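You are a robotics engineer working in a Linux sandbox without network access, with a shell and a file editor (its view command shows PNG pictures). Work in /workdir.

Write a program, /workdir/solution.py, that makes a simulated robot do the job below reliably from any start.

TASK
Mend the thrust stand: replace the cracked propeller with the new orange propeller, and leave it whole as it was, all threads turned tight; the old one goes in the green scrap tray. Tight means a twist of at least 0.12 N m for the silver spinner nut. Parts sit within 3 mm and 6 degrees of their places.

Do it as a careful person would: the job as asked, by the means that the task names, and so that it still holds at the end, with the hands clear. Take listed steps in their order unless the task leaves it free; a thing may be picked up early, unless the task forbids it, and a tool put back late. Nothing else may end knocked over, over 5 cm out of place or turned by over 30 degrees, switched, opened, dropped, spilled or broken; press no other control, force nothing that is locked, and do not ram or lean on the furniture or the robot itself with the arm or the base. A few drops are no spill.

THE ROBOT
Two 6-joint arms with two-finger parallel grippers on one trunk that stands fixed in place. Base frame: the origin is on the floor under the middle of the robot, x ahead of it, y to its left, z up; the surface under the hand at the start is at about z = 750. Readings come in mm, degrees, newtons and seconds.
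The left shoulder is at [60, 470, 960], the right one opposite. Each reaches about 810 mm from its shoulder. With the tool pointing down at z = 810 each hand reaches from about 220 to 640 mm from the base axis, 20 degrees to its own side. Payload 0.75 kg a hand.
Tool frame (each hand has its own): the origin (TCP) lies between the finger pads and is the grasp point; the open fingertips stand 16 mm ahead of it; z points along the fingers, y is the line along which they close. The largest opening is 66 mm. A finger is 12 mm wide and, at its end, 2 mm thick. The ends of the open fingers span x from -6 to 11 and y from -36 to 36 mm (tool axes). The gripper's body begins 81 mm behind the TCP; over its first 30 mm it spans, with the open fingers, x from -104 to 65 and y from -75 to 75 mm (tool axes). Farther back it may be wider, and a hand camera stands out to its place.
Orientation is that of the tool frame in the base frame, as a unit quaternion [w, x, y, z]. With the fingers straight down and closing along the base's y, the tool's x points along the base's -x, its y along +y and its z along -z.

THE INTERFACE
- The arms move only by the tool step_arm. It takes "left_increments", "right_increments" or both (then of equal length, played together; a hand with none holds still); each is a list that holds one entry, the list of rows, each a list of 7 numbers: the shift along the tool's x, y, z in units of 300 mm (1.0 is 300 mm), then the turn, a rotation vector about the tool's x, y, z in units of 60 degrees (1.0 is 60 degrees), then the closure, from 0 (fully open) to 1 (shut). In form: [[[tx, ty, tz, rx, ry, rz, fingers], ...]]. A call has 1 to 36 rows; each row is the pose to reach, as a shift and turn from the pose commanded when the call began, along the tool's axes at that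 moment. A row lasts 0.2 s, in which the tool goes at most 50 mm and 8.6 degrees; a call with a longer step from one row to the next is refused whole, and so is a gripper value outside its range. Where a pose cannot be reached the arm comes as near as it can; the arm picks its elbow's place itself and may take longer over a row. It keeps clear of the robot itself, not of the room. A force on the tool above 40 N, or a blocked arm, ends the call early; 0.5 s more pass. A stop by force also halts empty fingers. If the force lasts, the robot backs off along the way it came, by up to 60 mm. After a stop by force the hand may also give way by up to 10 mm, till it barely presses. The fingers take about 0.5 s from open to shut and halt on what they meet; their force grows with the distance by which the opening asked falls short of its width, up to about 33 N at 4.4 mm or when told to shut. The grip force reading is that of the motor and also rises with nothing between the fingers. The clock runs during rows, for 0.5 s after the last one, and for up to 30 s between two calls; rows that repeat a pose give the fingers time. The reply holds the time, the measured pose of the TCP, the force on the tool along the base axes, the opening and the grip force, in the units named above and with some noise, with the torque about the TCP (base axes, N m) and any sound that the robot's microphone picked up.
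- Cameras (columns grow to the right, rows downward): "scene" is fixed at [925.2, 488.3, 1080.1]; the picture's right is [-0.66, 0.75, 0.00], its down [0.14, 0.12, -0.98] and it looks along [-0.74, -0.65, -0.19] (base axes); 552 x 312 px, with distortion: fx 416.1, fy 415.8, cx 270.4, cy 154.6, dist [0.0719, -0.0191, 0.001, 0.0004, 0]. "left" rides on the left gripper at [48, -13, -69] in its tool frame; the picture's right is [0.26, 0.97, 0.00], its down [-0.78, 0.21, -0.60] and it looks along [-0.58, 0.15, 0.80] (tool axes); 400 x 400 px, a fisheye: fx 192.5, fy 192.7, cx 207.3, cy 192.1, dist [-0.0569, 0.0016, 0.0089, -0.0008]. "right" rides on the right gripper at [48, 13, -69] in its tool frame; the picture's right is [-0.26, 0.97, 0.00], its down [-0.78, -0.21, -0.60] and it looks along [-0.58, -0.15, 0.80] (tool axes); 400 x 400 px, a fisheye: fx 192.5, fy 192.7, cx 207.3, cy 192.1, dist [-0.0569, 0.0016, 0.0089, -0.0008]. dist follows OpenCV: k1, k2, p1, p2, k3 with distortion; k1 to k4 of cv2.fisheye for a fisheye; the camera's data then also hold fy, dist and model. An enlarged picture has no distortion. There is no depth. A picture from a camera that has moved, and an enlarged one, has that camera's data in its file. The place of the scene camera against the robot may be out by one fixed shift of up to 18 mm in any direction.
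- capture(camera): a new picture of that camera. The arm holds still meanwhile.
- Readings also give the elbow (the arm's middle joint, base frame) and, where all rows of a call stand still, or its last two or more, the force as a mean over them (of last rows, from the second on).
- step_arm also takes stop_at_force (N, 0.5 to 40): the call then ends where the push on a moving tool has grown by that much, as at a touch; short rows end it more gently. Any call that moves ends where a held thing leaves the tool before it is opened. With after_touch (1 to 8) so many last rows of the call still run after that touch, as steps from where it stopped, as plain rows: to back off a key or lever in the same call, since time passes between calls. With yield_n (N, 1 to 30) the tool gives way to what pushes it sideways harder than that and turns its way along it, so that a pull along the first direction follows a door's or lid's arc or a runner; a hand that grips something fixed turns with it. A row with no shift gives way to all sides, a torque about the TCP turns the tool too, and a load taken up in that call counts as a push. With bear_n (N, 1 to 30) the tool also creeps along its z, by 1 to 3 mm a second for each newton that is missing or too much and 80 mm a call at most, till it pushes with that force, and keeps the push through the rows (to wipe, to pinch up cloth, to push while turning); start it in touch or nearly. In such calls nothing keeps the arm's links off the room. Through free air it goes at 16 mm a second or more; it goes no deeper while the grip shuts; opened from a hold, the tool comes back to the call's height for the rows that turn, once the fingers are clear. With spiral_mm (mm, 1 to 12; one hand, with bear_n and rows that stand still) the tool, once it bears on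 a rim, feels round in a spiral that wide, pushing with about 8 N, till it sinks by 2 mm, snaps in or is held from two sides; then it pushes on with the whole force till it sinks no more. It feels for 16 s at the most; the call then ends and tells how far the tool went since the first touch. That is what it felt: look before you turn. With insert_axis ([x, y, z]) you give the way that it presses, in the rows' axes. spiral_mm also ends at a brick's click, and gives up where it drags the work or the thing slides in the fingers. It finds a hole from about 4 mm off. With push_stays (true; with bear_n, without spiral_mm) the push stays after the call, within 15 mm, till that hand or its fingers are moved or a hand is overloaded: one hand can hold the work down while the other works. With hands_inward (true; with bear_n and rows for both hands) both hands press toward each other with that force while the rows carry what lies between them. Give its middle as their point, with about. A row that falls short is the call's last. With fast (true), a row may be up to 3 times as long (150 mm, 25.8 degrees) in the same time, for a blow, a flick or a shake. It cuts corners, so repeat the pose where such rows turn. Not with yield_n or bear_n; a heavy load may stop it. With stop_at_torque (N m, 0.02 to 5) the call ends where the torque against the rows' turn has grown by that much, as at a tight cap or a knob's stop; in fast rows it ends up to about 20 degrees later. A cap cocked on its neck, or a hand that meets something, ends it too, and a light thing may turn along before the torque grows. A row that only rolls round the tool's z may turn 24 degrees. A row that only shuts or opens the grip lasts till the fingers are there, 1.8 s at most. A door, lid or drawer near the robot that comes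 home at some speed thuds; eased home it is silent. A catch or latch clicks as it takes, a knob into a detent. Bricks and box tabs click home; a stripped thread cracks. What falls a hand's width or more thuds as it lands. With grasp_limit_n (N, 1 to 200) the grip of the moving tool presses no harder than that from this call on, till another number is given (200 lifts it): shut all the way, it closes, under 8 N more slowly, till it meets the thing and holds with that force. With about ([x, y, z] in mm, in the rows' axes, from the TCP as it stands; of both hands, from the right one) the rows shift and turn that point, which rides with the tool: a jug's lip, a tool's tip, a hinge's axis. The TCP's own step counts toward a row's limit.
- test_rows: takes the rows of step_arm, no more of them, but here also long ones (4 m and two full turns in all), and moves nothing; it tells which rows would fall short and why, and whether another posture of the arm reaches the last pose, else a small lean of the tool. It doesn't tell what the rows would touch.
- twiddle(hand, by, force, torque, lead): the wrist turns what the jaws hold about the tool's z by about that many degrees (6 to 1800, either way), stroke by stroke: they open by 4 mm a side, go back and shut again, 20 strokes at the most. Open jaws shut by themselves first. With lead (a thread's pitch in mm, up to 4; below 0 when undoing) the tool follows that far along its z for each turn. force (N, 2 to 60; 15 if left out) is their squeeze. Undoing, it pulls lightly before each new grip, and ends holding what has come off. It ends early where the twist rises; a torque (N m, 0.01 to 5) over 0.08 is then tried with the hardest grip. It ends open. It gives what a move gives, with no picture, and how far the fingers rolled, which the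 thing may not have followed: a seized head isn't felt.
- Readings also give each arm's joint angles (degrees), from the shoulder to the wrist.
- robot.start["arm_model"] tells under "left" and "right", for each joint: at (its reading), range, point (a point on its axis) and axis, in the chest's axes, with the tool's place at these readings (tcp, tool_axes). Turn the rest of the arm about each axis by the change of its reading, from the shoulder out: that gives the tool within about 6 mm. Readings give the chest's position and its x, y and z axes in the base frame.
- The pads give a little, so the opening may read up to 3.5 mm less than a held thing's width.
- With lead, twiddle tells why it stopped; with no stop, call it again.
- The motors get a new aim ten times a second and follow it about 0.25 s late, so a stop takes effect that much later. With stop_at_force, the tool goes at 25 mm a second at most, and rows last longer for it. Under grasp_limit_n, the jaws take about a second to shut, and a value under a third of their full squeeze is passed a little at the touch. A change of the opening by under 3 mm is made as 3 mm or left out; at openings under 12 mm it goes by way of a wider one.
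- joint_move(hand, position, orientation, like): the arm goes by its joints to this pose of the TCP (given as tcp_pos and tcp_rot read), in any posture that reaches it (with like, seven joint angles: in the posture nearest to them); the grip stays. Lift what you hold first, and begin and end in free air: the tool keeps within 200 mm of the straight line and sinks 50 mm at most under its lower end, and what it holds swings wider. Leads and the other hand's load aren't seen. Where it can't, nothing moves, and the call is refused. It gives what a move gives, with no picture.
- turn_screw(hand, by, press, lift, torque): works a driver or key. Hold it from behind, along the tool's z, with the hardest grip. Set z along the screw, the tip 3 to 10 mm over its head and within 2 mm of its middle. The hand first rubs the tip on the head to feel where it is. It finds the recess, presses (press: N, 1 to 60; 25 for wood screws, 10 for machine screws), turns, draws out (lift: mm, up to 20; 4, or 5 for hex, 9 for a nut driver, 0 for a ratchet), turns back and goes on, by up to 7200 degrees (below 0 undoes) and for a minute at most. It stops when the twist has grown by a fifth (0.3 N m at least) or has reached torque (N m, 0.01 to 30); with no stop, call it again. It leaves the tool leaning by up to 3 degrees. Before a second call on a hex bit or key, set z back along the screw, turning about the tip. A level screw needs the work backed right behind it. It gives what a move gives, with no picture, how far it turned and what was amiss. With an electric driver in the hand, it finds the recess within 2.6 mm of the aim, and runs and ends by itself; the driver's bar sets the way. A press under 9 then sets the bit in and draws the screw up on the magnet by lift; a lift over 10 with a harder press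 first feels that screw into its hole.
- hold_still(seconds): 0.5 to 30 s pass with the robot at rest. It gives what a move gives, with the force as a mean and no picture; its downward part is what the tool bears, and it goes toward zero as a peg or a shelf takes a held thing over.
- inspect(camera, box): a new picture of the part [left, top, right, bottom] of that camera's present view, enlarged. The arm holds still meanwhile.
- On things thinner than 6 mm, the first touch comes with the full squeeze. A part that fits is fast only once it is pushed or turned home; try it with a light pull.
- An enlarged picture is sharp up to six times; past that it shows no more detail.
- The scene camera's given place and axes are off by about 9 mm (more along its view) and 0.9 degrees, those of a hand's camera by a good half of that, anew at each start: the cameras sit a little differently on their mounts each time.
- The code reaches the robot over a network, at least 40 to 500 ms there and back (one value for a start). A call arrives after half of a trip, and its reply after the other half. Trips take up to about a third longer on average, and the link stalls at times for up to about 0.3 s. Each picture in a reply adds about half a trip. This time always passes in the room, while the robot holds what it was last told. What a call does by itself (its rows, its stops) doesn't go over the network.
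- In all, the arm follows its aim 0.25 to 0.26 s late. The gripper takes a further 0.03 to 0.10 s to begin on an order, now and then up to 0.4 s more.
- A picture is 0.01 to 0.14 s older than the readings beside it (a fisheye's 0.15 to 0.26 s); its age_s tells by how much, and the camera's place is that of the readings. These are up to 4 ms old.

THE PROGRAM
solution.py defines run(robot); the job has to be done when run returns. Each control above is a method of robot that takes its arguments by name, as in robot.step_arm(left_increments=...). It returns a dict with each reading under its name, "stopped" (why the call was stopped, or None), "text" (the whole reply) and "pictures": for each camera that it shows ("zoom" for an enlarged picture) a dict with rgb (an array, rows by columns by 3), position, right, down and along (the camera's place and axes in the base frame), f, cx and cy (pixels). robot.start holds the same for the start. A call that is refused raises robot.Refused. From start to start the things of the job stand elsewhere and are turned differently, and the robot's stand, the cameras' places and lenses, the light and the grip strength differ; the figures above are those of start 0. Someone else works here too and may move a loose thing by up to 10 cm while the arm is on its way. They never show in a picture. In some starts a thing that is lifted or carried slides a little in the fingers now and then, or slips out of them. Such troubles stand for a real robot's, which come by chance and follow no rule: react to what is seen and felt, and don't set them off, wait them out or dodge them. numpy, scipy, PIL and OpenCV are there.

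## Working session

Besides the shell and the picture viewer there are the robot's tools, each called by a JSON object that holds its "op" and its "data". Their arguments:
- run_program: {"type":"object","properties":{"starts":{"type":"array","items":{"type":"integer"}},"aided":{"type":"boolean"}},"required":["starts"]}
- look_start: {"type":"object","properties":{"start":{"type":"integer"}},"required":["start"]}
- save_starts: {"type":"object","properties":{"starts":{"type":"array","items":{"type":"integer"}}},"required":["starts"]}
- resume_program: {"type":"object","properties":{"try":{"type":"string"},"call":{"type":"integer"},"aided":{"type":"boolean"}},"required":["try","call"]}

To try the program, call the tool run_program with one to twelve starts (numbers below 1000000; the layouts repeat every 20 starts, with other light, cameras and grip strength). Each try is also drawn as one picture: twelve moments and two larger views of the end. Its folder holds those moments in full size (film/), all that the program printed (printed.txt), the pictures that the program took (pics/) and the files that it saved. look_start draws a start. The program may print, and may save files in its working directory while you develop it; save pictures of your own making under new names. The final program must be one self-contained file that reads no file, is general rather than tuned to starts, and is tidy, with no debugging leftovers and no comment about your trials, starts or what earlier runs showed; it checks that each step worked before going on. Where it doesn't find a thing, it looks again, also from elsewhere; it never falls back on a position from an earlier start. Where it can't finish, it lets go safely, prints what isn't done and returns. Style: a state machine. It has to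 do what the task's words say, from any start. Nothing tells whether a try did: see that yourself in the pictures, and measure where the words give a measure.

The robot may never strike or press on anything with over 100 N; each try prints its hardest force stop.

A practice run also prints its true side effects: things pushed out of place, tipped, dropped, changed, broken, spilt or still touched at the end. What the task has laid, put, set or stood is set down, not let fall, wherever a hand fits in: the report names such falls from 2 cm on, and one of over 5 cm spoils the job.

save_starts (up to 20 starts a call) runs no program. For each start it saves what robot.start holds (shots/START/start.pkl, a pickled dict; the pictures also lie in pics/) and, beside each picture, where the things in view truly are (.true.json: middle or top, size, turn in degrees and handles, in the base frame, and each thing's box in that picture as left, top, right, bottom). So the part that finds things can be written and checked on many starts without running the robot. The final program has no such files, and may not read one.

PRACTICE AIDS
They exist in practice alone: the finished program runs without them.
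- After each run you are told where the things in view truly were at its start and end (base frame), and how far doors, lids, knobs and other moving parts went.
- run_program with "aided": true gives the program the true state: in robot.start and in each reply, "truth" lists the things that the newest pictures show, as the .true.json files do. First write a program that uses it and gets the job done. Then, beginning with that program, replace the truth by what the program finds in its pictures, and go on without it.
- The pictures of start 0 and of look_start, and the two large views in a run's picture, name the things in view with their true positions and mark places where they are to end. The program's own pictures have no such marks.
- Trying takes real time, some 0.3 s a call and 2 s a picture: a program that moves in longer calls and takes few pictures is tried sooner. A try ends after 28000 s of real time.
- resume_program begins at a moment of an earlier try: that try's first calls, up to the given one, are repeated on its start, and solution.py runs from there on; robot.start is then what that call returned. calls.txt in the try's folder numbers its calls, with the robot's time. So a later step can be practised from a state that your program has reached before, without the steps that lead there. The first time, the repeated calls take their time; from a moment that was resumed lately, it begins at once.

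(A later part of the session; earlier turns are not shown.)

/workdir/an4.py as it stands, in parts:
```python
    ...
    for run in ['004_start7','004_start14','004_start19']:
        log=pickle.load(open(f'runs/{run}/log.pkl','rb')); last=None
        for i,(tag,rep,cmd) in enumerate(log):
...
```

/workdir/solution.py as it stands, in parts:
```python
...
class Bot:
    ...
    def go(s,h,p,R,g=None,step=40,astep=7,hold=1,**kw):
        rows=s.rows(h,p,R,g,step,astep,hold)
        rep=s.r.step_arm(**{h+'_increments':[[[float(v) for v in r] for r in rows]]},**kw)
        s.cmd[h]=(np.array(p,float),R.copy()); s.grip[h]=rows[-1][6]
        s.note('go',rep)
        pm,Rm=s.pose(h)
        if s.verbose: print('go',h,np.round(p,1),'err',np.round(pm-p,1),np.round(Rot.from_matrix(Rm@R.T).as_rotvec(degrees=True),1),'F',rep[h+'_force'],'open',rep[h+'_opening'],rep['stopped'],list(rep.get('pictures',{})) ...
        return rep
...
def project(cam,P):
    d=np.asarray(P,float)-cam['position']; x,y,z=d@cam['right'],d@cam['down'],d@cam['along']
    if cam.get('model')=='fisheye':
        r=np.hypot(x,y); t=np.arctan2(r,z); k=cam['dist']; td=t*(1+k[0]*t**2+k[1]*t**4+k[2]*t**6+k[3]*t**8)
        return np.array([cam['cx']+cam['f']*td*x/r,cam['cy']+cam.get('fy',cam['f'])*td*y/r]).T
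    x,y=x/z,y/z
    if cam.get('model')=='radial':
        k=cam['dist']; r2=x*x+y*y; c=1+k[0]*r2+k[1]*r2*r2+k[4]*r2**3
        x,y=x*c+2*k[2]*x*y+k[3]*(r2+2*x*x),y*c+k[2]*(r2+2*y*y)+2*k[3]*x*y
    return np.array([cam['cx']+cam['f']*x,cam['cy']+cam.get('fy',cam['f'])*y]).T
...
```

```bash
mkdir -p /workdir/src; cd /workdir/src; cat > a_geom.py <<'E'
"""Mend the thrust stand: swap the cracked propeller for the new one.

Lengths are in mm and angles in degrees. Poses are 4 x 4 matrices. The arms'
readings are off by some millimetres and degrees, so each arm corrects them from
what its hand camera sees: first its own fingers, then the stand, whose shape is
fitted to the edges in the picture. The job itself is the state machine in Job.
"""
import cv2
import numpy as np
from scipy.optimize import least_squares
from scipy.spatial.transform import Rotation

X, Y, Z = np.eye(3)


class Trouble(Exception):
    """A step did not work and cannot be put right."""


# ---------------------------------------------------------------- geometry

def frame(rotation=None, position=(0, 0, 0)):
    pose = np.eye(4)
    pose[:3, 3] = position
    if rotation is not None:
        pose[:3, :3] = rotation
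    return pose


def shift(x=0.0, y=0.0, z=0.0):
    return frame(None, (x, y, z))


def turn(vector):
    """The pose that turns by a rotation vector."""
    return frame(Rotation.from_rotvec(vector, degrees=True).as_matrix())


def twist(six):
    """The pose made of a shift and a rotation vector."""
    return shift(*six[:3]) @ turn(six[3:])


def turn_of(pose):
    return Rotation.from_matrix(pose[:3, :3]).as_rotvec(degrees=True)


def untwist(pose):
    return np.r_[pose[:3, 3], turn_of(pose)]


def inverse(pose):
    return frame(pose[:3, :3].T, -pose[:3, :3].T @ pose[:3, 3])


def apply(pose, points):
    return np.asarray(points, float) @ pose[:3, :3].T + pose[:3, 3]


def difference(goal, pose):
    """The shift and the turn from pose to goal, along their common axes."""
    return np.r_[goal[:3, 3] - pose[:3, 3], turn_of(goal @ inverse(pose))]


def displaced(pose, six):
    """The pose shifted, and turned about its own origin, along the outer axes."""
    return frame(turn(six[3:])[:3, :3] @ pose[:3, :3], pose[:3, 3] + six[:3])


def length(vector):
    return np.linalg.norm(vector, axis=-1)


def unit(vector):
    vector = np.asarray(vector, float)
    return vector / np.maximum(length(vector), 1e-9)[..., None]


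def heading(vector):
    return np.degrees(np.arctan2(vector[1], vector[0]))


def wrapped(angle, period=360.0):
    return (angle + period / 2) % period - period / 2


def lean_of(axis):
    """How far an axis leans from the vertical."""
    return np.degrees(np.arccos(np.clip(axis[2], -1, 1)))


def from_axes(columns, position):
    return frame(Rotation.from_matrix(np.array(columns, float).T).as_matrix(), position)


def jacobian(function, at, step=1e-2):
    value = function(at)
    return value, np.array([(function(at + step * e) - value) / step for e in np.eye(len(at))]).T

E
cat > b_view.py <<'E'

# ---------------------------------------------------------------- pictures

class View:
    """A picture, its lens and the camera's pose."""

    def __init__(self, picture):
        self.rgb = np.asarray(picture["rgb"], np.float32)
        self.size = np.array(self.rgb.shape[1::-1])
        self.focal = np.array([picture["f"], picture.get("fy", picture["f"])])
        self.centre = np.array([picture["cx"], picture["cy"]])
        self.lens = picture.get("model")
        self.dist = np.array(picture.get("dist", np.zeros(5)), float)
        self.pose = from_axes([picture[k] for k in ("right", "down", "along")], picture["position"])
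        self.screens = []

    def project(self, points):
        """The pixels of points that are given in the camera's frame."""
        points = np.asarray(points, float)
        flat, depth, k = points[..., :2], points[..., 2], self.dist
        if self.lens == "fisheye":
            angle = np.arctan2(length(flat), depth)
            flat = unit(flat) * (angle * np.polyval([*k[::-1], 1], angle ** 2))[..., None]
        else:
            flat = flat / np.maximum(depth, 1e-3)[..., None]
            r2 = np.minimum(length(flat) ** 2, 2)
            flat = flat * np.polyval([k[4], k[1], k[0], 1], r2)[..., None]
        return self.centre + self.focal * flat

    def pixels(self, points):
        return self.project(apply(inverse(self.pose), points))

    def rays(self, pixels):
        """The directions in which these pixels look, in the camera's frame."""
        pixels = np.asarray(pixels, float).reshape(-1, 1, 2)
        flat = (pixels - self.centre) / self.focal
        if self.lens == "fisheye":
            angles = np.linspace(0, 1.5, 200)
            angle = np.interp(length(flat), angles * np.polyval([*self.dist[::-1], 1], angles ** 2), angles)
            return np.c_[unit(flat[:, 0]) * np.sin(angle), np.cos(angle)]
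        flat = cv2.undistortPoints(flat, np.eye(3), self.dist)
        return unit(np.c_[flat[:, 0], np.ones(len(flat))])

    def on_level(self, pixels, z):
        """Where the pixels' rays meet the level z."""
        rays = self.rays(pixels) @ self.pose[:3, :3].T
        return self.pose[:3, 3] + rays * ((z - self.pose[2, 3]) / np.minimum(rays[:, 2:], -1e-3))

    def shows(self, points):
        """Which points (camera's frame) lie in the picture and behind no screen."""
        pixels = self.project(points)
        seen = (pixels > 2).all(-1) & (pixels < self.size - 3).all(-1) & (points[..., 2] > 0.25 * length(points))
        for screen in self.screens:
            seen &= ~screen(points)
        return seen

    def sample(self, image, pixels):
        maps = np.moveaxis(np.clip(pixels, -1e4, 1e4), -1, 0).astype(np.float32, order="C")
        return cv2.remap(image, maps[0], maps[1], cv2.INTER_LINEAR, borderMode=cv2.BORDER_REPLICATE)


# ---------------------------------------------------------------- fitting shapes to edges
# An outline is an array with a row for each point on a shape's edges: the point,
# the edge's direction, the outward direction, and a tint: the mix of red, green
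# and blue that rises outward across the edge (all zero if it may go either way).

ANY = (0, 0, 0)
DARK = (0.58, 0.58, 0.58)
BLUISH = (0.95, 0.2, -0.25)
BLUE = (0.8, 0, -0.6)
ORANGE = (-0.6, 0.25, 0.75)
GREEN = (0.6, -0.5, 0.6)


def edge(points, along, outward, tint=ANY):
    return np.hstack(np.broadcast_arrays(points, unit(along), unit(outward), np.array(tint, float)))


def line(start, end, outward, tint, count):
    start, end = np.array(start, float), np.array(end, float)
    return edge(np.linspace(start, end, count + 2)[1:-1], end - start, outward, tint)


def circle(radius, z, tint=ANY, count=48):
    angles = np.linspace(0, 2 * np.pi, count, endpoint=False)
    outward = np.c_[np.cos(angles), np.sin(angles), 0 * angles]
    return edge(radius * outward + z * Z, np.cross(Z, outward), outward, tint)


def arc(eye, radius, z, near, tint=ANY, count=48):
    """The part of an upright cylinder's rim that faces the eye, or the rest of it."""
    rim = circle(radius, z, tint, count)
    return rim[(rim[:, 6:9] @ eye > radius) == near]


def flanks(eye, radius, foot, top, tint=ANY):
    """The two straight sides of an upright cylinder's silhouette."""
    away = length(eye[:2])
    if away <= radius * 1.05:
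        return np.zeros((0, 12))
    sides = [turn(Z * (heading(eye) + sign * np.degrees(np.arccos(radius / away))))[:3, 0] for sign in (-1, 1)]
    return np.vstack([line(radius * s + foot * Z, radius * s + top * Z, s, tint, int(top - foot) // 3 + 1)
                      for s in sides])


def drum(eye, radius, foot, top, tint=ANY, count=48):
    """The silhouette of an upright cylinder, seen from above."""
    return np.vstack([arc(eye, radius, top, False, tint, count), arc(eye, radius, foot, True, tint, count),
                      flanks(eye, radius, foot, top, tint)])


def slab(eye, half, foot, top, rounding, tint, count=24, corner=0.0):
    """The level edges in the silhouette of a box with rounded edges, seen from above."""
    edges = []
    for out, along, reach, span in ((X, Y, half[0], half[1]), (Y, X, half[1], half[0])):
        for sign in (-1, 1):
            below = sign * out @ eye > reach
            middle = sign * out * (reach - rounding) + Z * (foot + rounding if below else top - rounding)
            normal = unit(np.cross(along, middle - eye))
            normal *= np.sign(sign * normal @ out)
            ends = [middle + rounding * normal + end * (span - rounding - corner) * along for end in (-1, 1)]
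            edges.append(line(*ends, normal, tint, count))
    return np.vstack(edges)


def behind_drums(eye, points, drums):
    """Which points are hidden by upright cylinders (radius, foot, top) on the z axis."""
    sight = eye - points
    closest = -(points[:, :2] * sight[:, :2]).sum(1) / np.maximum(length(sight[:, :2]) ** 2, 1e-9)
    hidden = np.zeros(len(points), bool)
    for radius, foot, top in drums:
        low, high = (np.clip((z - points[:, 2]) / sight[:, 2], 0, 1) for z in (foot, top))
        nearest = points[:, :2] + np.clip(closest, low, high)[:, None] * sight[:, :2]
        hidden |= (high > low + 1e-6) & (length(nearest) < radius - 0.15)
    return hidden


def edge_pixels(view, pose, outline):
    """The pixels of an outline, and its tangents and outward normals in the picture."""
    pixels, ahead, outside = (view.project(apply(pose, outline[:, :3] + step))
                              for step in (0, 0.2 * outline[:, 3:6], 0.2 * outline[:, 6:9]))
    tangents = unit(ahead - pixels)
    normals = tangents[:, ::-1] * (1, -1)
    return pixels, tangents, normals * np.sign(((outside - pixels) * normals).sum(1))[:, None]


def contrast(slopes, tints):
    """How strongly colour slopes (points x samples x 3) look like the expected edges."""
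    signed = np.einsum("psc,pc->ps", slopes, tints)
    return np.where(tints.any(1)[:, None], signed, length(slopes))


def find_edges(view, pose, outline, reach):
    """The picture's edges within reach pixels of an outline: places, normals and weights."""
    pixels, tangents, normals = edge_pixels(view, pose, outline)
    offsets = np.arange(-reach - 2.5, reach + 2.6, 0.5)
    across = pixels[:, None] + offsets[:, None] * normals[:, None]
    colours = sum(view.sample(view.rgb, across + k * tangents[:, None]) for k in (-1, 0, 1)) / 3
    strength = contrast(colours[:, 4:] - colours[:, :-4] + colours[:, 3:-1] - colours[:, 1:-3], outline[:, 9:])
    before, middle, after, offsets = strength[:, :-2], strength[:, 1:-1], strength[:, 2:], offsets[3:-3]
    peaks = np.where((middle >= before) & (middle > after) & (middle > 8), middle, 0)
    best = np.arange(len(pixels)), np.argmax(peaks * np.exp(-(offsets / reach) ** 2), axis=1)
    bend = np.minimum(before[best] - 2 * middle[best] + after[best], -1e-6)
    offset = offsets[best[1]] + np.clip(0.25 * (before[best] - after[best]) / bend, -0.5, 0.5)
    return pixels + offset[:, None] * normals, normals, np.minimum(peaks[best] / 35, 1)


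def visible_outline(view, pose, shape):
    outline = shape(inverse(pose)[:3, 3])
    return outline[view.shows(apply(pose, outline[:, :3]))] if len(outline) else outline


def fit(view, pose, shape, leeway, reaches=(6, 4, 3, 2, 2), expected=None):
    """Refine a shape's pose in the camera's frame.

    shape(eye) gives the outline as seen from a place in the shape's frame. leeway is
    how far the pose may well lie from the expected one, along and about its own axes.
    Gives the pose, and the share and the number of the outline's points that lie on an edge.
    """
    expected = pose if expected is None else expected
    state = untwist(inverse(expected) @ pose)
    on_edge = np.zeros(1, bool)
    for reach in reaches:
        outline = visible_outline(view, expected @ twist(state), shape)
        if len(outline) < 8:
            return pose, 0.0, 0
        found, normals, weights = find_edges(view, expected @ twist(state), outline, reach)
        stiffness = (0.25 * reach / np.asarray(leeway, float)) ** 2

        def misses(six):
            return ((view.project(apply(expected @ twist(six), outline[:, :3])) - found) * normals).sum(1)

        miss, slope = jacobian(misses, state)
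        for _ in range(5):
            trust = weights / (1 + (miss / (0.3 * reach)) ** 2) ** 2
            step = -np.linalg.solve(slope.T @ (slope * trust[:, None]) + np.diag(stiffness),
                                    slope.T @ (trust * miss) + stiffness * state)
            state, miss = state + step, miss + slope @ step
        on_edge = (np.abs(miss) < 1) & (weights > 0)
    return expected @ twist(state), on_edge.mean(), int(on_edge.sum())


def search(view, poses, shape, radius, step):
    """The best of several poses (camera's frame), each slid over the picture by up to radius pixels."""
    smooth = cv2.GaussianBlur(np.log(view.rgb + 25), (0, 0), 0.8 * step)
    slopes = [cv2.Sobel(smooth, -1, *order) * step / 8 for order in ((1, 0), (0, 1))]
    grid = np.arange(-(radius // step), radius // step + 1) * step
    slides = np.stack(np.meshgrid(grid, grid), -1).reshape(-1, 2)
    best = (-np.inf, poses[0], None, None)
    for pose in poses:
        outline = visible_outline(view, pose, shape)
        if len(outline) < 8:
            continue
        pixels, _, normals = edge_pixels(view, pose, outline)
        places = pixels[:, None] + slides
        across = sum(view.sample(slopes[k], places) * normals[:, k, None, None] for k in (0, 1))
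        scores = np.clip(contrast(across, outline[:, 9:]), -0.03, 0.12).mean(0)
        if scores.max() > best[0]:
            best = (scores.max(), pose, outline[:, :3], pixels + slides[scores.argmax()])
    _, pose, points, pixels = best
    if points is None:
        return pose
    moved = least_squares(lambda s: (view.project(apply(pose, points) + s) - pixels).ravel(), np.zeros(3)).x
    return shift(*moved) @ pose

E
cat > c_shapes.py <<'E'

# ---------------------------------------------------------------- the shapes of the things
# A part's frame lies in the middle of its underside. The stand's lies on the bench under
# the shaft, with the long side of its plate along y. A propeller's blades lie along its x.

BENCH_Z = 750.0
PLATE_HALF, PLATE_TOP = (55.0, 65.0), 19.6
SHAFT_RADIUS, SHAFT_TOP = 2.5, 111.0
SEAT = {"propeller": 85.0, "washer": 94.0, "nut": 103.0}
RADIUS = {"propeller": 9.5, "washer": 11.0, "nut": 11.9}
HEIGHT = {"propeller": 9.0, "washer": 9.0, "nut": 28.0}
KNURL_FOOT, KNURL_TOP = 3.3, 14.1
BLADE_SPAN = 89.0
PEG_SEAT = 18.0
TRAY_HALF, TRAY_RIM, TRAY_FLOOR = (105.0, 45.0), 22.0, 4.0
TIP_Z, TIP_X, TIP_HALF = 16.0, 2.55, 5.0
BODIES = {"propeller": [(9.5, 0, 9)], "washer": [(11, 0, 9)],
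          "nut": [(11.9, KNURL_FOOT, KNURL_TOP), (10, KNURL_TOP, 19), (8.3, 19, 23), (5.5, 23, 27)]}


def finger_corners(opening, side, rise):
    """The corners of a finger's silhouette, up to some mm above its tip."""
    outer = np.array([TIP_X + TIP_HALF, side * (opening / 2 + 1.66), TIP_Z])
    front = np.array([TIP_X + TIP_HALF, side * opening / 2, TIP_Z])
    back = np.array([TIP_X - TIP_HALF, side * opening / 2, TIP_Z])
    return (outer + rise * np.array([0.196, side * 0.436, -1]), outer, front, back,
            back + rise * np.array([-0.341, side * 0.091, -1]))


def fingers_outline(opening):
    edges = []
    for side in (-1, 1):
        outer_end, outer, front, back, back_end = finger_corners(opening, side, 23)
        edges += [line(outer, outer_end, (1, side / 2, 0.5), DARK, 14),
                  line(back, back_end, (-1, -side, 0), DARK, 14),
                  line(back + X / 2, front - X / 2, (0, -side, 0.3), DARK, 8)]
    return np.vstack(edges)


def fingers_screen(mount, opening):
    """Tells which points in the camera's frame have a finger before or just beside them."""
    hulls = []
    for side in (-1, 1):
        corners = apply(inverse(mount), finger_corners(opening, side, 62))
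        hulls.append(cv2.convexHull((corners[:, :2] / corners[:, 2:]).astype(np.float32))[:, 0])

    def screen(points):
        flat = points[:, :2] / np.maximum(points[:, 2:], 1e-3)
        hidden = np.zeros(len(points), bool)
        for hull in hulls:
            inward = unit(np.roll(hull, -1, 0) - hull)[:, ::-1] * (-1, 1)
            hidden |= (((flat[:, None] - hull) * inward).sum(-1) > -0.008).all(1)
        return hidden
    return screen


def behind_part(eye, points, kind, margin=0.0):
    """Which points are hidden by a part; all is in the part's frame."""
    hidden = behind_drums(eye, points, [(r + margin, foot, top) for r, foot, top in BODIES[kind]])
    if kind == "propeller":
        sight = eye - points
        crossing = np.abs(points + sight * (4.5 - points[:, 2:]) / sight[:, 2:])
        width = np.interp(crossing[:, 0], (7, 10, 30, 50, 89, 93), (0, 5, 11, 12, 7, 0))
        hidden |= (crossing[:, 1] < width) & (points[:, 2] < 4)
    return hidden


def part_screen(pose, kind):
    """Tells which points are hidden by a part at this pose; all is in the camera's frame."""
    to_part = inverse(pose)
    return lambda points: behind_part(to_part[:3, 3], apply(to_part, points), kind, 0.8)


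def plate_outline(eye):
    return slab(eye, PLATE_HALF, 3.0, PLATE_TOP, 1.6, BLUISH)


def stand_shape(stack):
    """The stand's shape with these parts on its shaft (kind: pose in the stand's frame)."""
    motor = [(18.85, 47.6, 52.1), (13.8, 58.1, 80.5), (8.0, 80.5, 85.0), (SHAFT_RADIUS, 85.0, SHAFT_TOP)]

    def shape(eye):
        edges = [plate_outline(eye), arc(eye, 18.85, 52.1, False), arc(eye, 18.85, 47.6, True),
                 drum(eye, 13.8, 58.1, 80.5, DARK)]
        if "nut" in stack:
            knurl = SEAT["nut"] + KNURL_FOOT, SEAT["nut"] + KNURL_TOP
            edges += [arc(eye, RADIUS["nut"], knurl[1], False), flanks(eye, RADIUS["nut"], *knurl)]
        if "washer" in stack:
            edges.append(drum(eye, RADIUS["washer"], SEAT["washer"], SEAT["nut"]))
        elif "propeller" in stack:
            edges.append(drum(eye, RADIUS["propeller"], SEAT["propeller"], SEAT["washer"], ORANGE))
        else:
            edges.append(drum(eye, 8.0, 81.0, 85.0, np.negative(DARK), 32))
        outline = np.vstack(edges)
        hidden = behind_drums(eye, outline[:, :3], motor)
        for kind, pose in stack.items():
            hidden |= behind_part(apply(inverse(pose), eye), apply(inverse(pose), outline[:, :3]), kind)
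        return outline[~hidden]
    return shape

E
cat > d_arm.py <<'E'

# ---------------------------------------------------------------- an arm

DOWN = frame(np.diag([-1.0, 1.0, -1.0]))
FULL_OPENING = 66.0


class Chain:
    """An arm's kinematics, as its readings go."""

    def __init__(self, start, side):
        model = start["arm_model"][side]
        self.used = [i for i, axis in enumerate(model["axis"]) if any(axis)]
        chest = from_axes(start["chest axes"], start["chest position"])
        self.zero = np.array(model["at"])[self.used]
        self.limits = np.array(model["range"])[self.used]
        self.points = apply(chest, model["point"])[self.used]
        self.axes = unit(np.array(model["axis"])[self.used]) @ chest[:3, :3].T
        self.tool = chest @ from_axes(np.array(model["tool_axes"]).T, model["tcp"])
        shoulder, elbow, _, wrist = self.points[1:5]
        self.shoulder = shoulder
        self.stretch = length(elbow - shoulder) + length(wrist - elbow)
        self.wrist = apply(inverse(self.tool), wrist)

    def forward(self, angles):
        """The tool's pose, and how it shifts and turns for a degree at each joint."""
        turns = Rotation.from_rotvec(self.axes * (angles - self.zero)[:, None], degrees=True).as_matrix()
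        pose, axes, points = np.eye(4), [], []
        for rotation, axis, point in zip(turns, self.axes, self.points):
            axes.append(pose[:3, :3] @ axis)
            points.append(apply(pose, point))
            pose = pose @ frame(rotation, point - rotation @ point)
        pose = pose @ self.tool
        return pose, np.c_[np.radians(np.cross(axes, pose[:3, 3] - points)), axes].T

    def solve(self, goal, angles):
        """The joint angles that come nearest to a pose."""
        scale = np.array([1, 1, 1, 10, 10, 10])
        for _ in range(60):
            pose, slope = self.forward(angles)
            slope, miss = slope * scale[:, None], difference(goal, pose) * scale
            step = np.linalg.solve(slope.T @ slope + 0.01 * np.eye(6), slope.T @ miss)
            before, angles = angles, np.clip(angles + step * min(1, 15 / max(np.abs(step).max(), 1e-9)),
                                             *self.limits.T)
            if np.abs(angles - before).max() < 1e-3:
                break
        return angles

    def spare_reach(self, pose):
        return self.stretch - length(apply(pose, self.wrist) - self.shoulder)


class Arm:
    """Moves one hand to true poses, and takes its pictures."""

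    DEAD_BAND = np.array([0.4, 1.3, 0.75, 0.35, 0.15, 0.5])
    ERROR_SIZE = np.array([0.6, 0.6, 0.6, 2.0, 2.0, 2.0, 5.0, 5.0, 5.0, 1.0])

    def __init__(self, robot, side):
        self.robot, self.side = robot, side
        self.outward = 1 if side == "left" else -1
        self.chain = Chain(robot.start, side)
        self.read(robot.start)
        self.aim = self.reading
        self.slack = np.full(6, 0.5)
        self.closure = 1 - self.opening / FULL_OPENING
        self.given_mount = inverse(self.reading) @ View(robot.start["pictures"][side]).pose
        self.mount = self.given_mount
        self.errors = np.zeros(10)
        self.held = None

    # What the readings mean

    def read(self, reply):
        w, *xyz = reply[self.side + "_tcp_rot"]
        self.reading = frame(Rotation.from_quat([*xyz, w]).as_matrix(), reply[self.side + "_tcp_pos"])
        self.angles = self.chain.solve(self.reading, np.array(reply[self.side + "_joint angles"])[self.chain.used])
        self.opening = reply[self.side + "_opening"]
        return reply

    def corrected(self, reading, errors):
        """The true pose for a reading, if the joints and the arm's footing are off by these errors."""
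        angles = self.chain.solve(reading, self.angles)
        bent = self.chain.forward(angles + errors[:6])[0] @ inverse(self.chain.forward(angles)[0]) @ reading
        return displaced(bent, np.r_[errors[6:9], 0, 0, errors[9]])

    @property
    def pose(self):
        return self.corrected(self.reading, self.errors)

    def reading_for(self, goal):
        reading = goal
        for _ in range(4):
            reading = displaced(reading, difference(goal, self.corrected(reading, self.errors)))
        return reading

    def learn(self, view, camera):
        """Change the errors as little as will explain this true pose of the camera."""
        for _ in range(3):
            miss, slope = jacobian(lambda e: difference(self.corrected(view.reading, e) @ self.mount, camera),
                                   self.errors)
            self.errors = self.errors - self.ERROR_SIZE * np.linalg.lstsq(slope * self.ERROR_SIZE, miss, rcond=None)[0]
        view.pose = camera

    def spare_reach(self, goal):
        return self.chain.spare_reach(self.reading_for(goal))

    # Pictures

    def place_view(self, picture):
        view = View(picture)
        view.reading = view.pose @ inverse(self.given_mount)
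        view.pose = self.corrected(view.reading, self.errors) @ self.mount
        view.screens = [fingers_screen(self.mount, self.opening)]
        return view

    def look(self, points=None, margin=8):
        """A new picture: the whole view, or enlarged to just hold these points."""
        if points is None:
            return self.place_view(self.robot.capture(camera=self.side)["pictures"][self.side])
        whole = View(self.robot.start["pictures"][self.side])
        pixels = whole.project(apply(inverse(self.pose @ self.mount), points))
        half = np.clip(np.ptp(pixels, axis=0).max() / 2 + margin, 34, 110)
        middle = np.clip((pixels.min(0) + pixels.max(0)) / 2, half + 1, whole.size - half - 1)
        box = [int(round(v)) for v in (*(middle - half), *(middle + half))]
        return self.place_view(self.robot.inspect(camera=self.side, box=box)["pictures"]["zoom"])

    def calibrate(self):
        """Find how the camera sits on the hand, from the open fingers in its picture."""
        outline = fingers_outline(self.opening)
        view = self.look(apply(self.pose, fingers_outline(self.opening)[:, :3] * (1, 0.8, 0) + TIP_Z * Z), 32)
        view.screens = []
        given = inverse(self.given_mount)
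        rough = search(view, [shift(z=z) @ given for z in range(-14, 15, 2)], lambda eye: outline, 54, 3)
        pose, share, count = fit(view, rough, lambda eye: outline, (8, 8, 8, 0.3, 0.3, 0.3))
        note("calibrate", self.side, share, count, untwist(self.given_mount) - untwist(inverse(pose)))
        if share < 0.8 or count < 40:
            return False
        self.mount = inverse(pose)
        return True

    # Motion

    def play(self, aims, **options):
        """Send the commanded pose through these aims (as read), one to a row."""
        rows = [[*(untwist(inverse(self.aim) @ aim) / (300, 300, 300, 60, 60, 60)).tolist(), float(self.closure)]
                for aim in aims]
        angles, asked = self.angles, self.chain.solve(self.aim, self.angles)
        reply = self.read(self.robot.step_arm(**{self.side + "_increments": [rows]}, **options))
        wound = self.chain.solve(aims[-1], self.angles) - asked - (self.angles - angles)
        self.slack = np.clip(self.slack + wound / self.DEAD_BAND, 0, 1)
        self.aim = aims[-1]
        if reply["stopped"] or options.get("bear_n") or "out of reach" in reply["text"]:
            self.lose_aim()
        return reply

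    def lose_aim(self):
        """After a call that set its own commands, take the reading for the commanded pose."""
        self.aim, self.slack = self.reading, np.full(6, 0.5)

    def aim_for(self, goal, firmness=1.0):
        """The command that brings the tool to a pose (as read) through the joints' dead bands."""
        needed = self.chain.solve(goal, self.angles) - self.angles
        take_up = np.where(needed > 0, 1 - self.slack, -self.slack) * self.DEAD_BAND
        take_up *= firmness * np.clip(np.abs(needed) / 0.08, 0, 1)
        asked = self.chain.solve(self.aim, self.angles)
        return displaced(self.aim, difference(self.chain.forward(asked + needed + take_up)[0],
                                              self.chain.forward(asked)[0]))

    def move(self, *goals, pace=30.0, **options):
        """Go along straight lines through these true poses, by pace mm a row."""
        readings = [self.reading_for(goal) for goal in goals]
        aims, here = [], self.aim
        for target in readings[:-1] + [self.aim_for(readings[-1])]:
            way = difference(target, here)
            count = int(max(length(way[:3]) / pace, length(way[3:]) / 7.5)) + 1
            aims += [displaced(here, way * k / count) for k in range(1, count + 1)] + [target]
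            here = target
        for first in range(0, len(aims), 36):
            reply = self.play(aims[first:first + 36], **options)
            if reply["stopped"]:
                break
        return reply

    def settle(self, goal, sideways=1.0, upright=1.0, point=(0, 0, TIP_Z), tries=10):
        """Correct in small steps until a point of the tool is that near to its place."""
        for _ in range(tries):
            miss = difference(goal @ shift(*point), self.pose @ shift(*point))
            note("  settle", miss)
            if length(miss[:2]) < sideways and abs(miss[2]) < upright and length(miss[3:]) < 1.0:
                return True
            self.move(goal, pace=10.0)
        return False

    def set_fingers(self, opening, **options):
        self.closure = float(np.clip(1 - opening / FULL_OPENING, 0, 1))
        return self.play([self.aim] * 3, **options)

E
cat > dev.py <<'E'

# ---- development only
import pickle as _pickle, traceback as _tb
_OUT=[]
def note(*a):
    _OUT.append(' '.join(np.array2string(x,precision=2,suppress_small=True,max_line_width=250) if isinstance(x,np.ndarray) else '%.2f'%x if isinstance(x,(float,np.floating)) else str(x) for x in a))
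class _Rec:
    def __init__(s,r):
        s._r=r; s.start=r.start; s.Refused=r.Refused; s.calls=[]; s.truth={}; s._t(r.start)
    def _t(s,rep):
        s.seen={}
        for t in rep.get('truth') or []:
            if 'centre' in t: s.truth[t['name']]=t; s.seen[t['name']]=t
    def __getattr__(s,n):
        def f(**k):
            try: rep=getattr(s._r,n)(**k)
            except s.Refused as e:
                s.calls.append((n,k,('refused',str(e)))); note('REFUSED',n,str(e)); raise
            s.calls.append((n,k,rep)); s._t(rep)
            extra=[l for l in rep['text'].split('\n') if not any(w in l.split(':')[0] for w in ('time_s','_tcp_','_force','_torque','_opening','_joint angles','_elbow','joints allow','chest ','times; it has','taken','truth'))]
            opts={a:b for a,b in k.items() if 'increments' not in a and a not in('camera','box')}
            if extra or opts or rep.get('stopped'):
                h=k.get('hand') or ('left' if 'left_increments' in k else 'right')
                note('#%d'%len(s.calls),n,opts,'|',rep.get('stopped'),extra,rep.get(h+'_tcp_pos'),'F',rep.get(h+'_force'),'open',rep.get(h+'_opening'),rep.get(h+'_grasp_force'))
            if rep.get('pictures'):
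                note('#%d'%len(s.calls),n,k.get('camera'),*[f"{n_.split()[0]}:{t['centre']},y{t['yaw']:.0f},t{t['tilt']}" for n_,t in s.seen.items() if n_ in('new orange propeller','blue thrust washer','silver spinner nut','cracked propeller')])
            return rep
        return f
_main=run
def run(robot):
    r=_Rec(robot)
    try: _main(r)
    except Exception:
        note(_tb.format_exc()); print(_tb.format_exc()[-600:])
    finally:
        _pickle.dump((r.start,r.calls),open('log.pkl','wb')); open('notes.txt','w').write('\n'.join(_OUT)+'\n')
E
cat > x1.py <<'E'

def stand_points(stand):
    return apply(stand,[(x*55,y*65,20) for x in(-1,1) for y in(-1,1)]+[(0,0,135)])
def sight(arm,stand,stack,first=False):
    view=arm.look(stand_points(stand),25 if first else 8)
    shape=stand_shape(stack); exp=inverse(view.pose)@stand
    if first:
        poses=[shift(*(exp[:3,3]*(s-1)))@exp@turn(Z*a) for s in(.92,.96,1,1.04,1.08) for a in(-6,-3,0,3,6)]
        rough=search(view,poses,plate_outline,60,3)
        rough,*_=fit(view,rough,plate_outline,(10,10,10,5,5,5),(8,6,4,3))
        pose,share,n=fit(view,rough,shape,(10,10,10,5,5,5),(8,6,4,3,2,2))
    else:
        c=shift(z=100)
        pose,share,n=fit(view,exp,shape,(3,3,3,1,1,1),(6,4,3,2,2))
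    cam=stand@inverse(pose); note('sight',share,n,difference(cam@inverse(arm.mount),view.pose@inverse(arm.mount)))
    if share>.6: arm.learn(view,cam)
    return view
def tool_at(p,yaw=0,lean=0,x=0):
    return shift(*p)@turn(Z*yaw)@DOWN@turn(Y*lean)@shift(-x,0,-TIP_Z)
def run(robot):
    L,R=Arm(robot,'left'),Arm(robot,'right')
    S=np.array(robot.truth['thrust stand']['centre']); stand=shift(S[0],S[1],750)
    A,B=(L,R) if S[1]>0 else (R,L)
    B.move(tool_at([300,B.outward*280,980]))
    A.move(stand@tool_at([-40,A.outward*30,190]))
    A.calibrate()
    stack={k:shift(z=SEAT[k])@turn(Z*90) for k in SEAT}
    sight(A,stand,stack,True); sight(A,stand,stack)
    g=stand@tool_at([0,0,145]); A.move(g); A.settle(g,2,3); sight(A,stand,stack)
    A.set_fingers(40)
    g=stand@tool_at([0,0,106]); A.move(g,pace=10); A.settle(g,.7,1); sight(A,stand,stack)
    A.settle(g,.7,1)
    sc=View(robot.start['pictures']['scene']); u,v=sc.pixels(apply(stand,[0,0,110])); box=[int(a) for a in(u-46,v-26,u+46,v+26)]
    robot.inspect(camera='scene',box=box)
    for by in(-90,-270,-720,-1800):
        r=A.read(robot.twiddle(hand=A.side,by=by,lead=-0.8,force=30)); A.lose_aim()
        note('pose',difference(A.pose,g))
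        robot.inspect(camera='scene',box=box)
        if A.opening<26: break
    A.look()
E
cat > ../build.sh <<'E'
#!/bin/bash
cd /workdir/src; cat a_geom.py b_view.py c_shapes.py d_arm.py "$@" dev.py > ../solution.py; cd ..; python3 -c "import solution"
E
chmod +x ../build.sh; ../build.sh x1.py
```

```text
(no output)
```

{"op": "run_program", "data": {"starts": [7], "aided": true}}

```text
start 7: the program ran to its end; ended at 28 s after 18 calls; force stops 0; side effects: none; picture: runs/005_start7/film.png
truly, at the start (base frame, mm): new orange propeller middle [327.0, 176.0, 772.0], turned 24.0 degrees; blue thrust washer middle [325.0, 30.0, 848.0], turned -90.0 degrees; silver spinner nut middle [325.0, 30.0, 867.0], turned -90.0 degrees; cracked propeller middle [325.0, 30.0, 839.0], turned -90.0 degrees; green scrap tray top [346.0, -190.0, 754.0], turned -89.0 degrees; propeller peg middle [327.0, 176.0, 763.0], turned -66.0 degrees; thrust stand middle [325.0, 30.0, 806.0], turned -90.0 degrees; green scrap tray middle [346.0, -190.0, 761.0], turned -89.0 degrees; red propeller nut middle [586.0, -179.0, 947.0], turned -90.0 degrees; motor bell middle [586.0, -179.0, 925.0], turned to 0.0 degrees (shut 0.0, open 360.0); roll stick middle [295.0, 402.0, 816.0], turned to -0.0 degrees (shut -25.0, open 25.0); long-nose pliers middle [595.0, -205.0, 759.0], turned -85.0 degrees; pliers handle middle [612.0, -189.0, 759.0], turned to -0.0 degrees (shut 0.0, open 35.0); transmitter power button middle [295.0, 450.0, 792.0], slid to -0.0 (shut 0.0, open 2.0); radio transmitter middle [317.0, 450.0, 771.0], turned -90.0 degrees; blue spudger middle [652.0, -143.0, 757.0], turned -106.0 degrees
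truly, at the end (base frame, mm): new orange propeller middle [327.0, 176.0, 772.0], turned 24.0 degrees; blue thrust washer middle [325.0, 30.0, 848.0], turned -90.0 degrees; silver spinner nut middle [325.0, 30.0, 867.0], turned -88.0 degrees; cracked propeller middle [325.0, 30.0, 839.0], turned -90.0 degrees; green scrap tray top [346.0, -190.0, 754.0], turned -89.0 degrees; thrust stand middle [325.0, 30.0, 806.0], turned -90.0 degrees; propeller peg middle [327.0, 176.0, 763.0], turned -66.0 degrees; green scrap tray middle [346.0, -190.0, 761.0], turned -89.0 degrees; red propeller nut middle [586.0, -179.0, 947.0], turned -90.0 degrees; motor bell middle [586.0, -179.0, 925.0], turned to 0.0 degrees (shut 0.0, open 360.0); long-nose pliers middle [595.0, -205.0, 759.0], turned -85.0 degrees; pliers handle middle [612.0, -189.0, 759.0], turned to -0.0 degrees (shut 0.0, open 35.0); roll stick middle [295.0, 402.0, 816.0], turned to -0.0 degrees (shut -25.0, open 25.0); blue spudger middle [652.0, -143.0, 757.0], turned -106.0 degrees; spare radio receiver middle [570.0, -494.0, 763.0], turned -63.0 degrees; radio transmitter middle [317.0, 450.0, 771.0], turned -90.0 degrees
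truly, parts that move: motor bell turns from 0 (shut) to 360 (open) degrees: 0 at the start, 0 to 0 on the way, 0 at the end; roll stick turns from -25 (shut) to 25 (open) degrees: -0 at the start, -0 to -0 on the way, -0 at the end; pliers handle turns from 0 (shut) to 35 (open) degrees: -0 at the start, -0 to -0 on the way, -0 at the end; transmitter power button slides from 0 (shut) to 2 (open) mm: -0 at the start, -0 to -0 on the way, -0 at the end; motor bell turns from 0 (shut) to 360 (open) degrees: 0 at the start, 0 to 0 on the way, 0 at the end; motor bell turns from 0 (shut) to 360 (open) degrees: 0 at the start, 0 to 0 on the way, 0 at the end
```

```bash
cd /workdir; cat $(ls -d runs/* | tail -1)/notes.txt
```

```text
#3 inspect left new:[327.0, 176.0, 772.0],y24,t0 blue:[325.0, 30.0, 848.0],y-90,t0 silver:[325.0, 30.0, 867.0],y-90,t0 cracked:[325.0, 30.0, 839.0],y-90,t0
calibrate left 1.00 72 [-3.51  0.83  1.44  0.01  0.03 -0.38]
#4 inspect left new:[327.0, 176.0, 772.0],y24,t0 blue:[325.0, 30.0, 848.0],y-90,t0 silver:[325.0, 30.0, 867.0],y-90,t0 cracked:[325.0, 30.0, 839.0],y-90,t0
sight 0.72 133 [-14.09   1.42   0.29  -2.77   0.29   3.28]
#5 inspect left new:[327.0, 176.0, 772.0],y24,t0 blue:[325.0, 30.0, 848.0],y-90,t0 silver:[325.0, 30.0, 867.0],y-90,t0 cracked:[325.0, 30.0, 839.0],y-90,t0
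sight 0.60 113 [ 0.29 -0.36 -0.14  0.08  0.11  0.2 ]
  settle [-0.19 -0.43  3.8  -0.24 -0.04 -0.04]
  settle [-1.12 -0.22  2.4  -0.24  0.08 -0.03]
#8 inspect left new:[327.0, 176.0, 772.0],y24,t0 blue:[325.0, 30.0, 848.0],y-90,t0 silver:[325.0, 30.0, 867.0],y-90,t0 cracked:[325.0, 30.0, 839.0],y-90,t0
sight 0.38 68 [1.08 0.13 1.73 0.22 1.05 0.07]
#9 step_arm {} | None ['left_mean force: [0.5, -0.94, -3.08]', 'right_mean force: [3.05, 3.91, 0.76]'] [339.6, 29.7, 908.9] F [1.2, -1.8, -3.8] open 40.00 0.10
  settle [-0.59  1.   -3.19  0.2  -0.02  0.03]
  settle [ 0.09  0.07  0.93  0.08 -0.01  0.01]
#12 inspect left new:[327.0, 176.0, 772.0],y24,t0 blue:[325.0, 30.0, 848.0],y-90,t0 silver:[325.0, 30.0, 867.0],y-90,t0 cracked:[325.0, 30.0, 839.0],y-90,t0
sight 0.47 80 [ 0.99  0.29  1.88  0.05  0.69 -0.17]
  settle [ 0.09  0.07  0.93  0.08 -0.01  0.01]
#13 inspect scene new:[327.0, 176.0, 772.0],y24,t0 blue:[325.0, 30.0, 848.0],y-90,t0 silver:[325.0, 30.0, 867.0],y-90,t0 cracked:[325.0, 30.0, 839.0],y-90,t0
#14 twiddle {'hand': 'left', 'by': -90, 'lead': -0.8, 'force': 30} | it turns too hard, or the strokes slip, at about 0.19 N m ['left_mean force: [1.28, -2.56, 0.34]', 'right_mean force: [1.78, 1.75, 0.19]', 'fingers rolled: -16.0', 'strokes: 2', 'stopped: it turns too hard, or the strokes slip, at about 0.19 N m'] [347.8, 38.4, 869.7] F [1.9, -2.5, 0.7] open 30.90 0.00
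pose [ 9.75  8.61 -2.18  1.14 -1.03 25.34]
#15 inspect scene new:[327.0, 176.0, 772.0],y24,t0 blue:[325.0, 30.0, 848.0],y-90,t0 silver:[325.0, 30.0, 867.0],y-88,t0 cracked:[325.0, 30.0, 839.0],y-90,t0
#16 twiddle {'hand': 'left', 'by': -270, 'lead': -0.8, 'force': 30} | the jaws are shut, and hold nothing ['left_mean force: [-1.62, 2.15, -0.24]', 'right_mean force: [1.33, 1.86, 0.06]', 'fingers rolled: 0.0', 'strokes: 0', 'stopped: the jaws are shut, and hold nothing'] [347.9, 38.4, 869.8] F [-0.5, 2.2, -0.9] open 0.00 23.10
pose [ 9.85  8.61 -2.08  1.14 -1.03 25.34]
#17 inspect scene new:[327.0, 176.0, 772.0],y24,t0 blue:[325.0, 30.0, 848.0],y-90,t0 silver:[325.0, 30.0, 867.0],y-88,t0 cracked:[325.0, 30.0, 839.0],y-90,t0
#18 capture left new:[327.0, 176.0, 772.0],y24,t0 blue:[325.0, 30.0, 848.0],y-90,t0 silver:[325.0, 30.0, 867.0],y-88,t0 cracked:[325.0, 30.0, 839.0],y-90,t0
```

```bash
cd /workdir; cat > tools.py <<'E'
import pickle, numpy as np, cv2, importlib, sys, glob
import solution as S
from solution import *
np.set_printoptions(precision=2,suppress=True,linewidth=220)
class End(Exception): pass
class Replay:
    class Refused(Exception): pass
    def __init__(s,run,upto=None):
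        s.start,s.calls=pickle.load(open(f'runs/{run}/log.pkl','rb')); s.i=0; s.upto=upto
    def __getattr__(s,n):
        def f(**k):
            if s.i>=len(s.calls) or (s.upto and s.i>=s.upto): raise End()
            m,kk,rep=s.calls[s.i]
            if m!=n: raise End(f'diverged at {s.i+1}: {n} for {m}')
            s.i+=1
            if isinstance(rep,tuple): raise s.Refused(rep[1])
            return rep
        return f
def overlay(view,pose,shape,sc=2,col=(0,255,0),im=None,edges=True):
    if im is None: im=cv2.resize(view.rgb.astype(np.uint8),None,fx=sc,fy=sc,interpolation=cv2.INTER_CUBIC)
    o=visible_outline(view,pose,shape)
    if len(o)==0: return im
    u=view.project(apply(pose,o[:,:3])); q,n,w=find_edges(view,pose,o,2); ok=(length(q-u)<1)&(w>0)
    for p,k in zip(u,ok): cv2.circle(im,tuple(int(round(a*16)) for a in (p+.5)*sc-.5),20,col if k or not edges else (255,0,0),-1,cv2.LINE_AA,4)
    return im
def sheet(ims,out,cols=3,labels=None):
    h=max(i.shape[0] for i in ims); w=max(i.shape[1] for i in ims); cols=min(cols,len(ims))
    W=np.zeros((h*((len(ims)+cols-1)//cols),w*cols,3),np.uint8)
    for k,i in enumerate(ims):
        i=i.copy()
        if labels: cv2.putText(i,str(labels[k]),(3,14),0,.45,(255,255,0),1,cv2.LINE_AA)
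        W[k//cols*h:k//cols*h+i.shape[0],k%cols*w:k%cols*w+i.shape[1]]=i
    cv2.imwrite(out,W[...,::-1])
FITS=[]
def record_fits():
    f0=S.fit
    def f(view,pose,shape,*a,**k):
        r=f0(view,pose,shape,*a,**k); FITS.append((view,pose,shape,r,CUR[0].i if CUR else 0,list(view.screens))); return r
    S.fit=f
CUR=[]
def replay(run,upto=None):
    r=Replay(run,upto); CUR[:]=[r]; S._OUT.clear()
    try: S._main(S._Rec(r))
    except End as e: S._OUT.append(str(e))
    return r
E
cat > t1.py <<'E'
from tools import *
record_fits(); replay('005_start7',8)
ims=[overlay(v,r[0],sh,1.5) for v,p,sh,r,i,_ in FITS[1:]]
sheet(ims[:3],'tmp/a.png',3)
E
python3 t1.py
```

```text
(no output)
```

View /workdir/tmp/a.png

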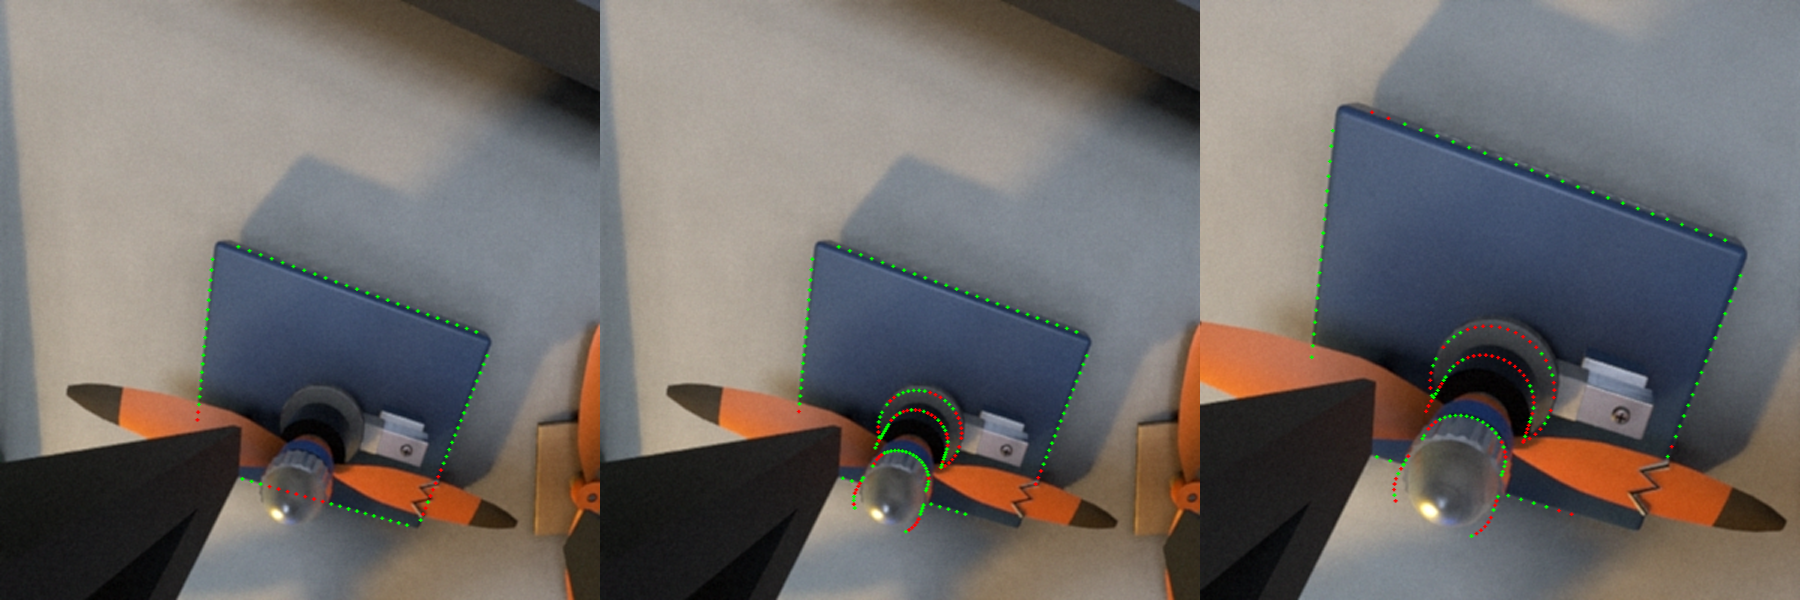

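```bash
cd /workdir/src; python3 - <<'E'
s=open('b_view.py').read()
s=s.replace('''            below = sign * out @ eye > reach
''','''            grazing = (sign * out @ eye - reach) / (eye[2] - top)
            below = grazing > 0.015
            if below and grazing < mirrors:
                continue
''').replace("def slab(eye, half, foot, top, rounding, tint, count=24, corner=0.0):","def slab(eye, half, foot, top, rounding, tint, count=24, corner=0.0, mirrors=0.35):")
s=s.replace('''    """The level edges in the silhouette of a box with rounded edges, seen from above."""
    edges = []''','''    """The level edges in the silhouette of a box with rounded edges, seen from above.

    A side face that is seen at a grazing angle mirrors the bench, so its edge is left out.
    """
    edges = []''')
i=s.index('def search(')
s=s[:i]+'''def edge_scores(view, outline, pixels, normals, blur):
    """How well an outline lies on edges at each of several placings (points x placings x 2)."""
    smooth = cv2.GaussianBlur(np.log(view.rgb + 25), (0, 0), 0.8 * blur)
    across = sum(view.sample(cv2.Sobel(smooth, -1, *order) * blur / 8, pixels) * normals[:, k, None, None]
                 for k, order in enumerate(((1, 0), (0, 1))))
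    return np.clip(contrast(across, outline[:, 9:]), -0.03, 0.12).mean(0)


def search(view, poses, shape, radius, step):
    """The best of several poses (camera's frame), each slid over the picture by up to radius pixels."""
    slides = grid(radius, step)
    best = (-np.inf, poses[0], None, None)
    for pose in poses:
        outline = visible_outline(view, pose, shape)
        if len(outline) < 8:
            continue
        pixels, _, normals = edge_pixels(view, pose, outline)
        scores = edge_scores(view, outline, pixels[:, None] + slides, normals, step)
        if scores.max() > best[0]:
            best = (scores.max(), pose, outline[:, :3], pixels + slides[scores.argmax()])
    _, pose, points, pixels = best
    if points is None:
        return pose
    moved = least_squares(lambda s: (view.project(apply(pose, points) + s) - pixels).ravel(), np.zeros(3)).x
    return shift(*moved) @ pose


def pick(view, pose, changes, shape, blur):
    """The best of several small changes to a pose, given in the shape's frame."""
    outline = visible_outline(view, pose, shape)
    if len(outline) < 8:
        return pose
    pixels = view.project(np.stack([apply(pose @ change, outline[:, :3]) for change in changes], 1))
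    return pose @ changes[edge_scores(view, outline, pixels, edge_pixels(view, pose, outline)[2], blur).argmax()]

'''
open('b_view.py','w').write(s)
s=open('a_geom.py').read()
s=s.replace('def jacobian(','''def grid(radius, step):
    steps = np.arange(-(radius // step), radius // step + 1) * step
    return np.stack(np.meshgrid(steps, steps), -1).reshape(-1, 2)


def jacobian(''')
open('a_geom.py','w').write(s)
s=open('c_shapes.py').read()
s=s.replace('''arc(eye, 18.85, 52.1, False), arc(eye, 18.85, 47.6, True),
                 drum(eye, 13.8, 58.1, 80.5, DARK)]''','''arc(eye, 18.85, 52.1, False, np.negative(BLUE)),
                 arc(eye, 18.85, 47.6, True, np.negative(BLUE)), drum(eye, 13.8, 58.1, 80.5, DARK)]''')
open('c_shapes.py','w').write(s)
s=open('x1.py').read()
s=s.replace('''        pose,share,n=fit(view,rough,shape,(10,10,10,5,5,5),(8,6,4,3,2,2))''','''        mid=shift(z=PLATE_TOP)
        rough=pick(view,rough,[mid@turn((*t,0))@inverse(mid) for t in grid(4,.4)],shape,1.5)
        pose,share,n=fit(view,rough,shape,(10,10,10,5,5,5),(4,3,2,2))''')
open('x1.py','w').write(s)
E
../build.sh x1.py; cd ..; python3 t1.py; python3 -c "
from tools import *
replay('005_start7',12); print('\n'.join(l for l in S._OUT if 'sight' in l))"
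```

```text
sight 0.32 50 [ 14.62 -37.37   1.19   8.11  -0.33   3.89]
sight 0.18 30 [-2.27 -0.33  0.04 -0.05 -0.66  0.  ]
```

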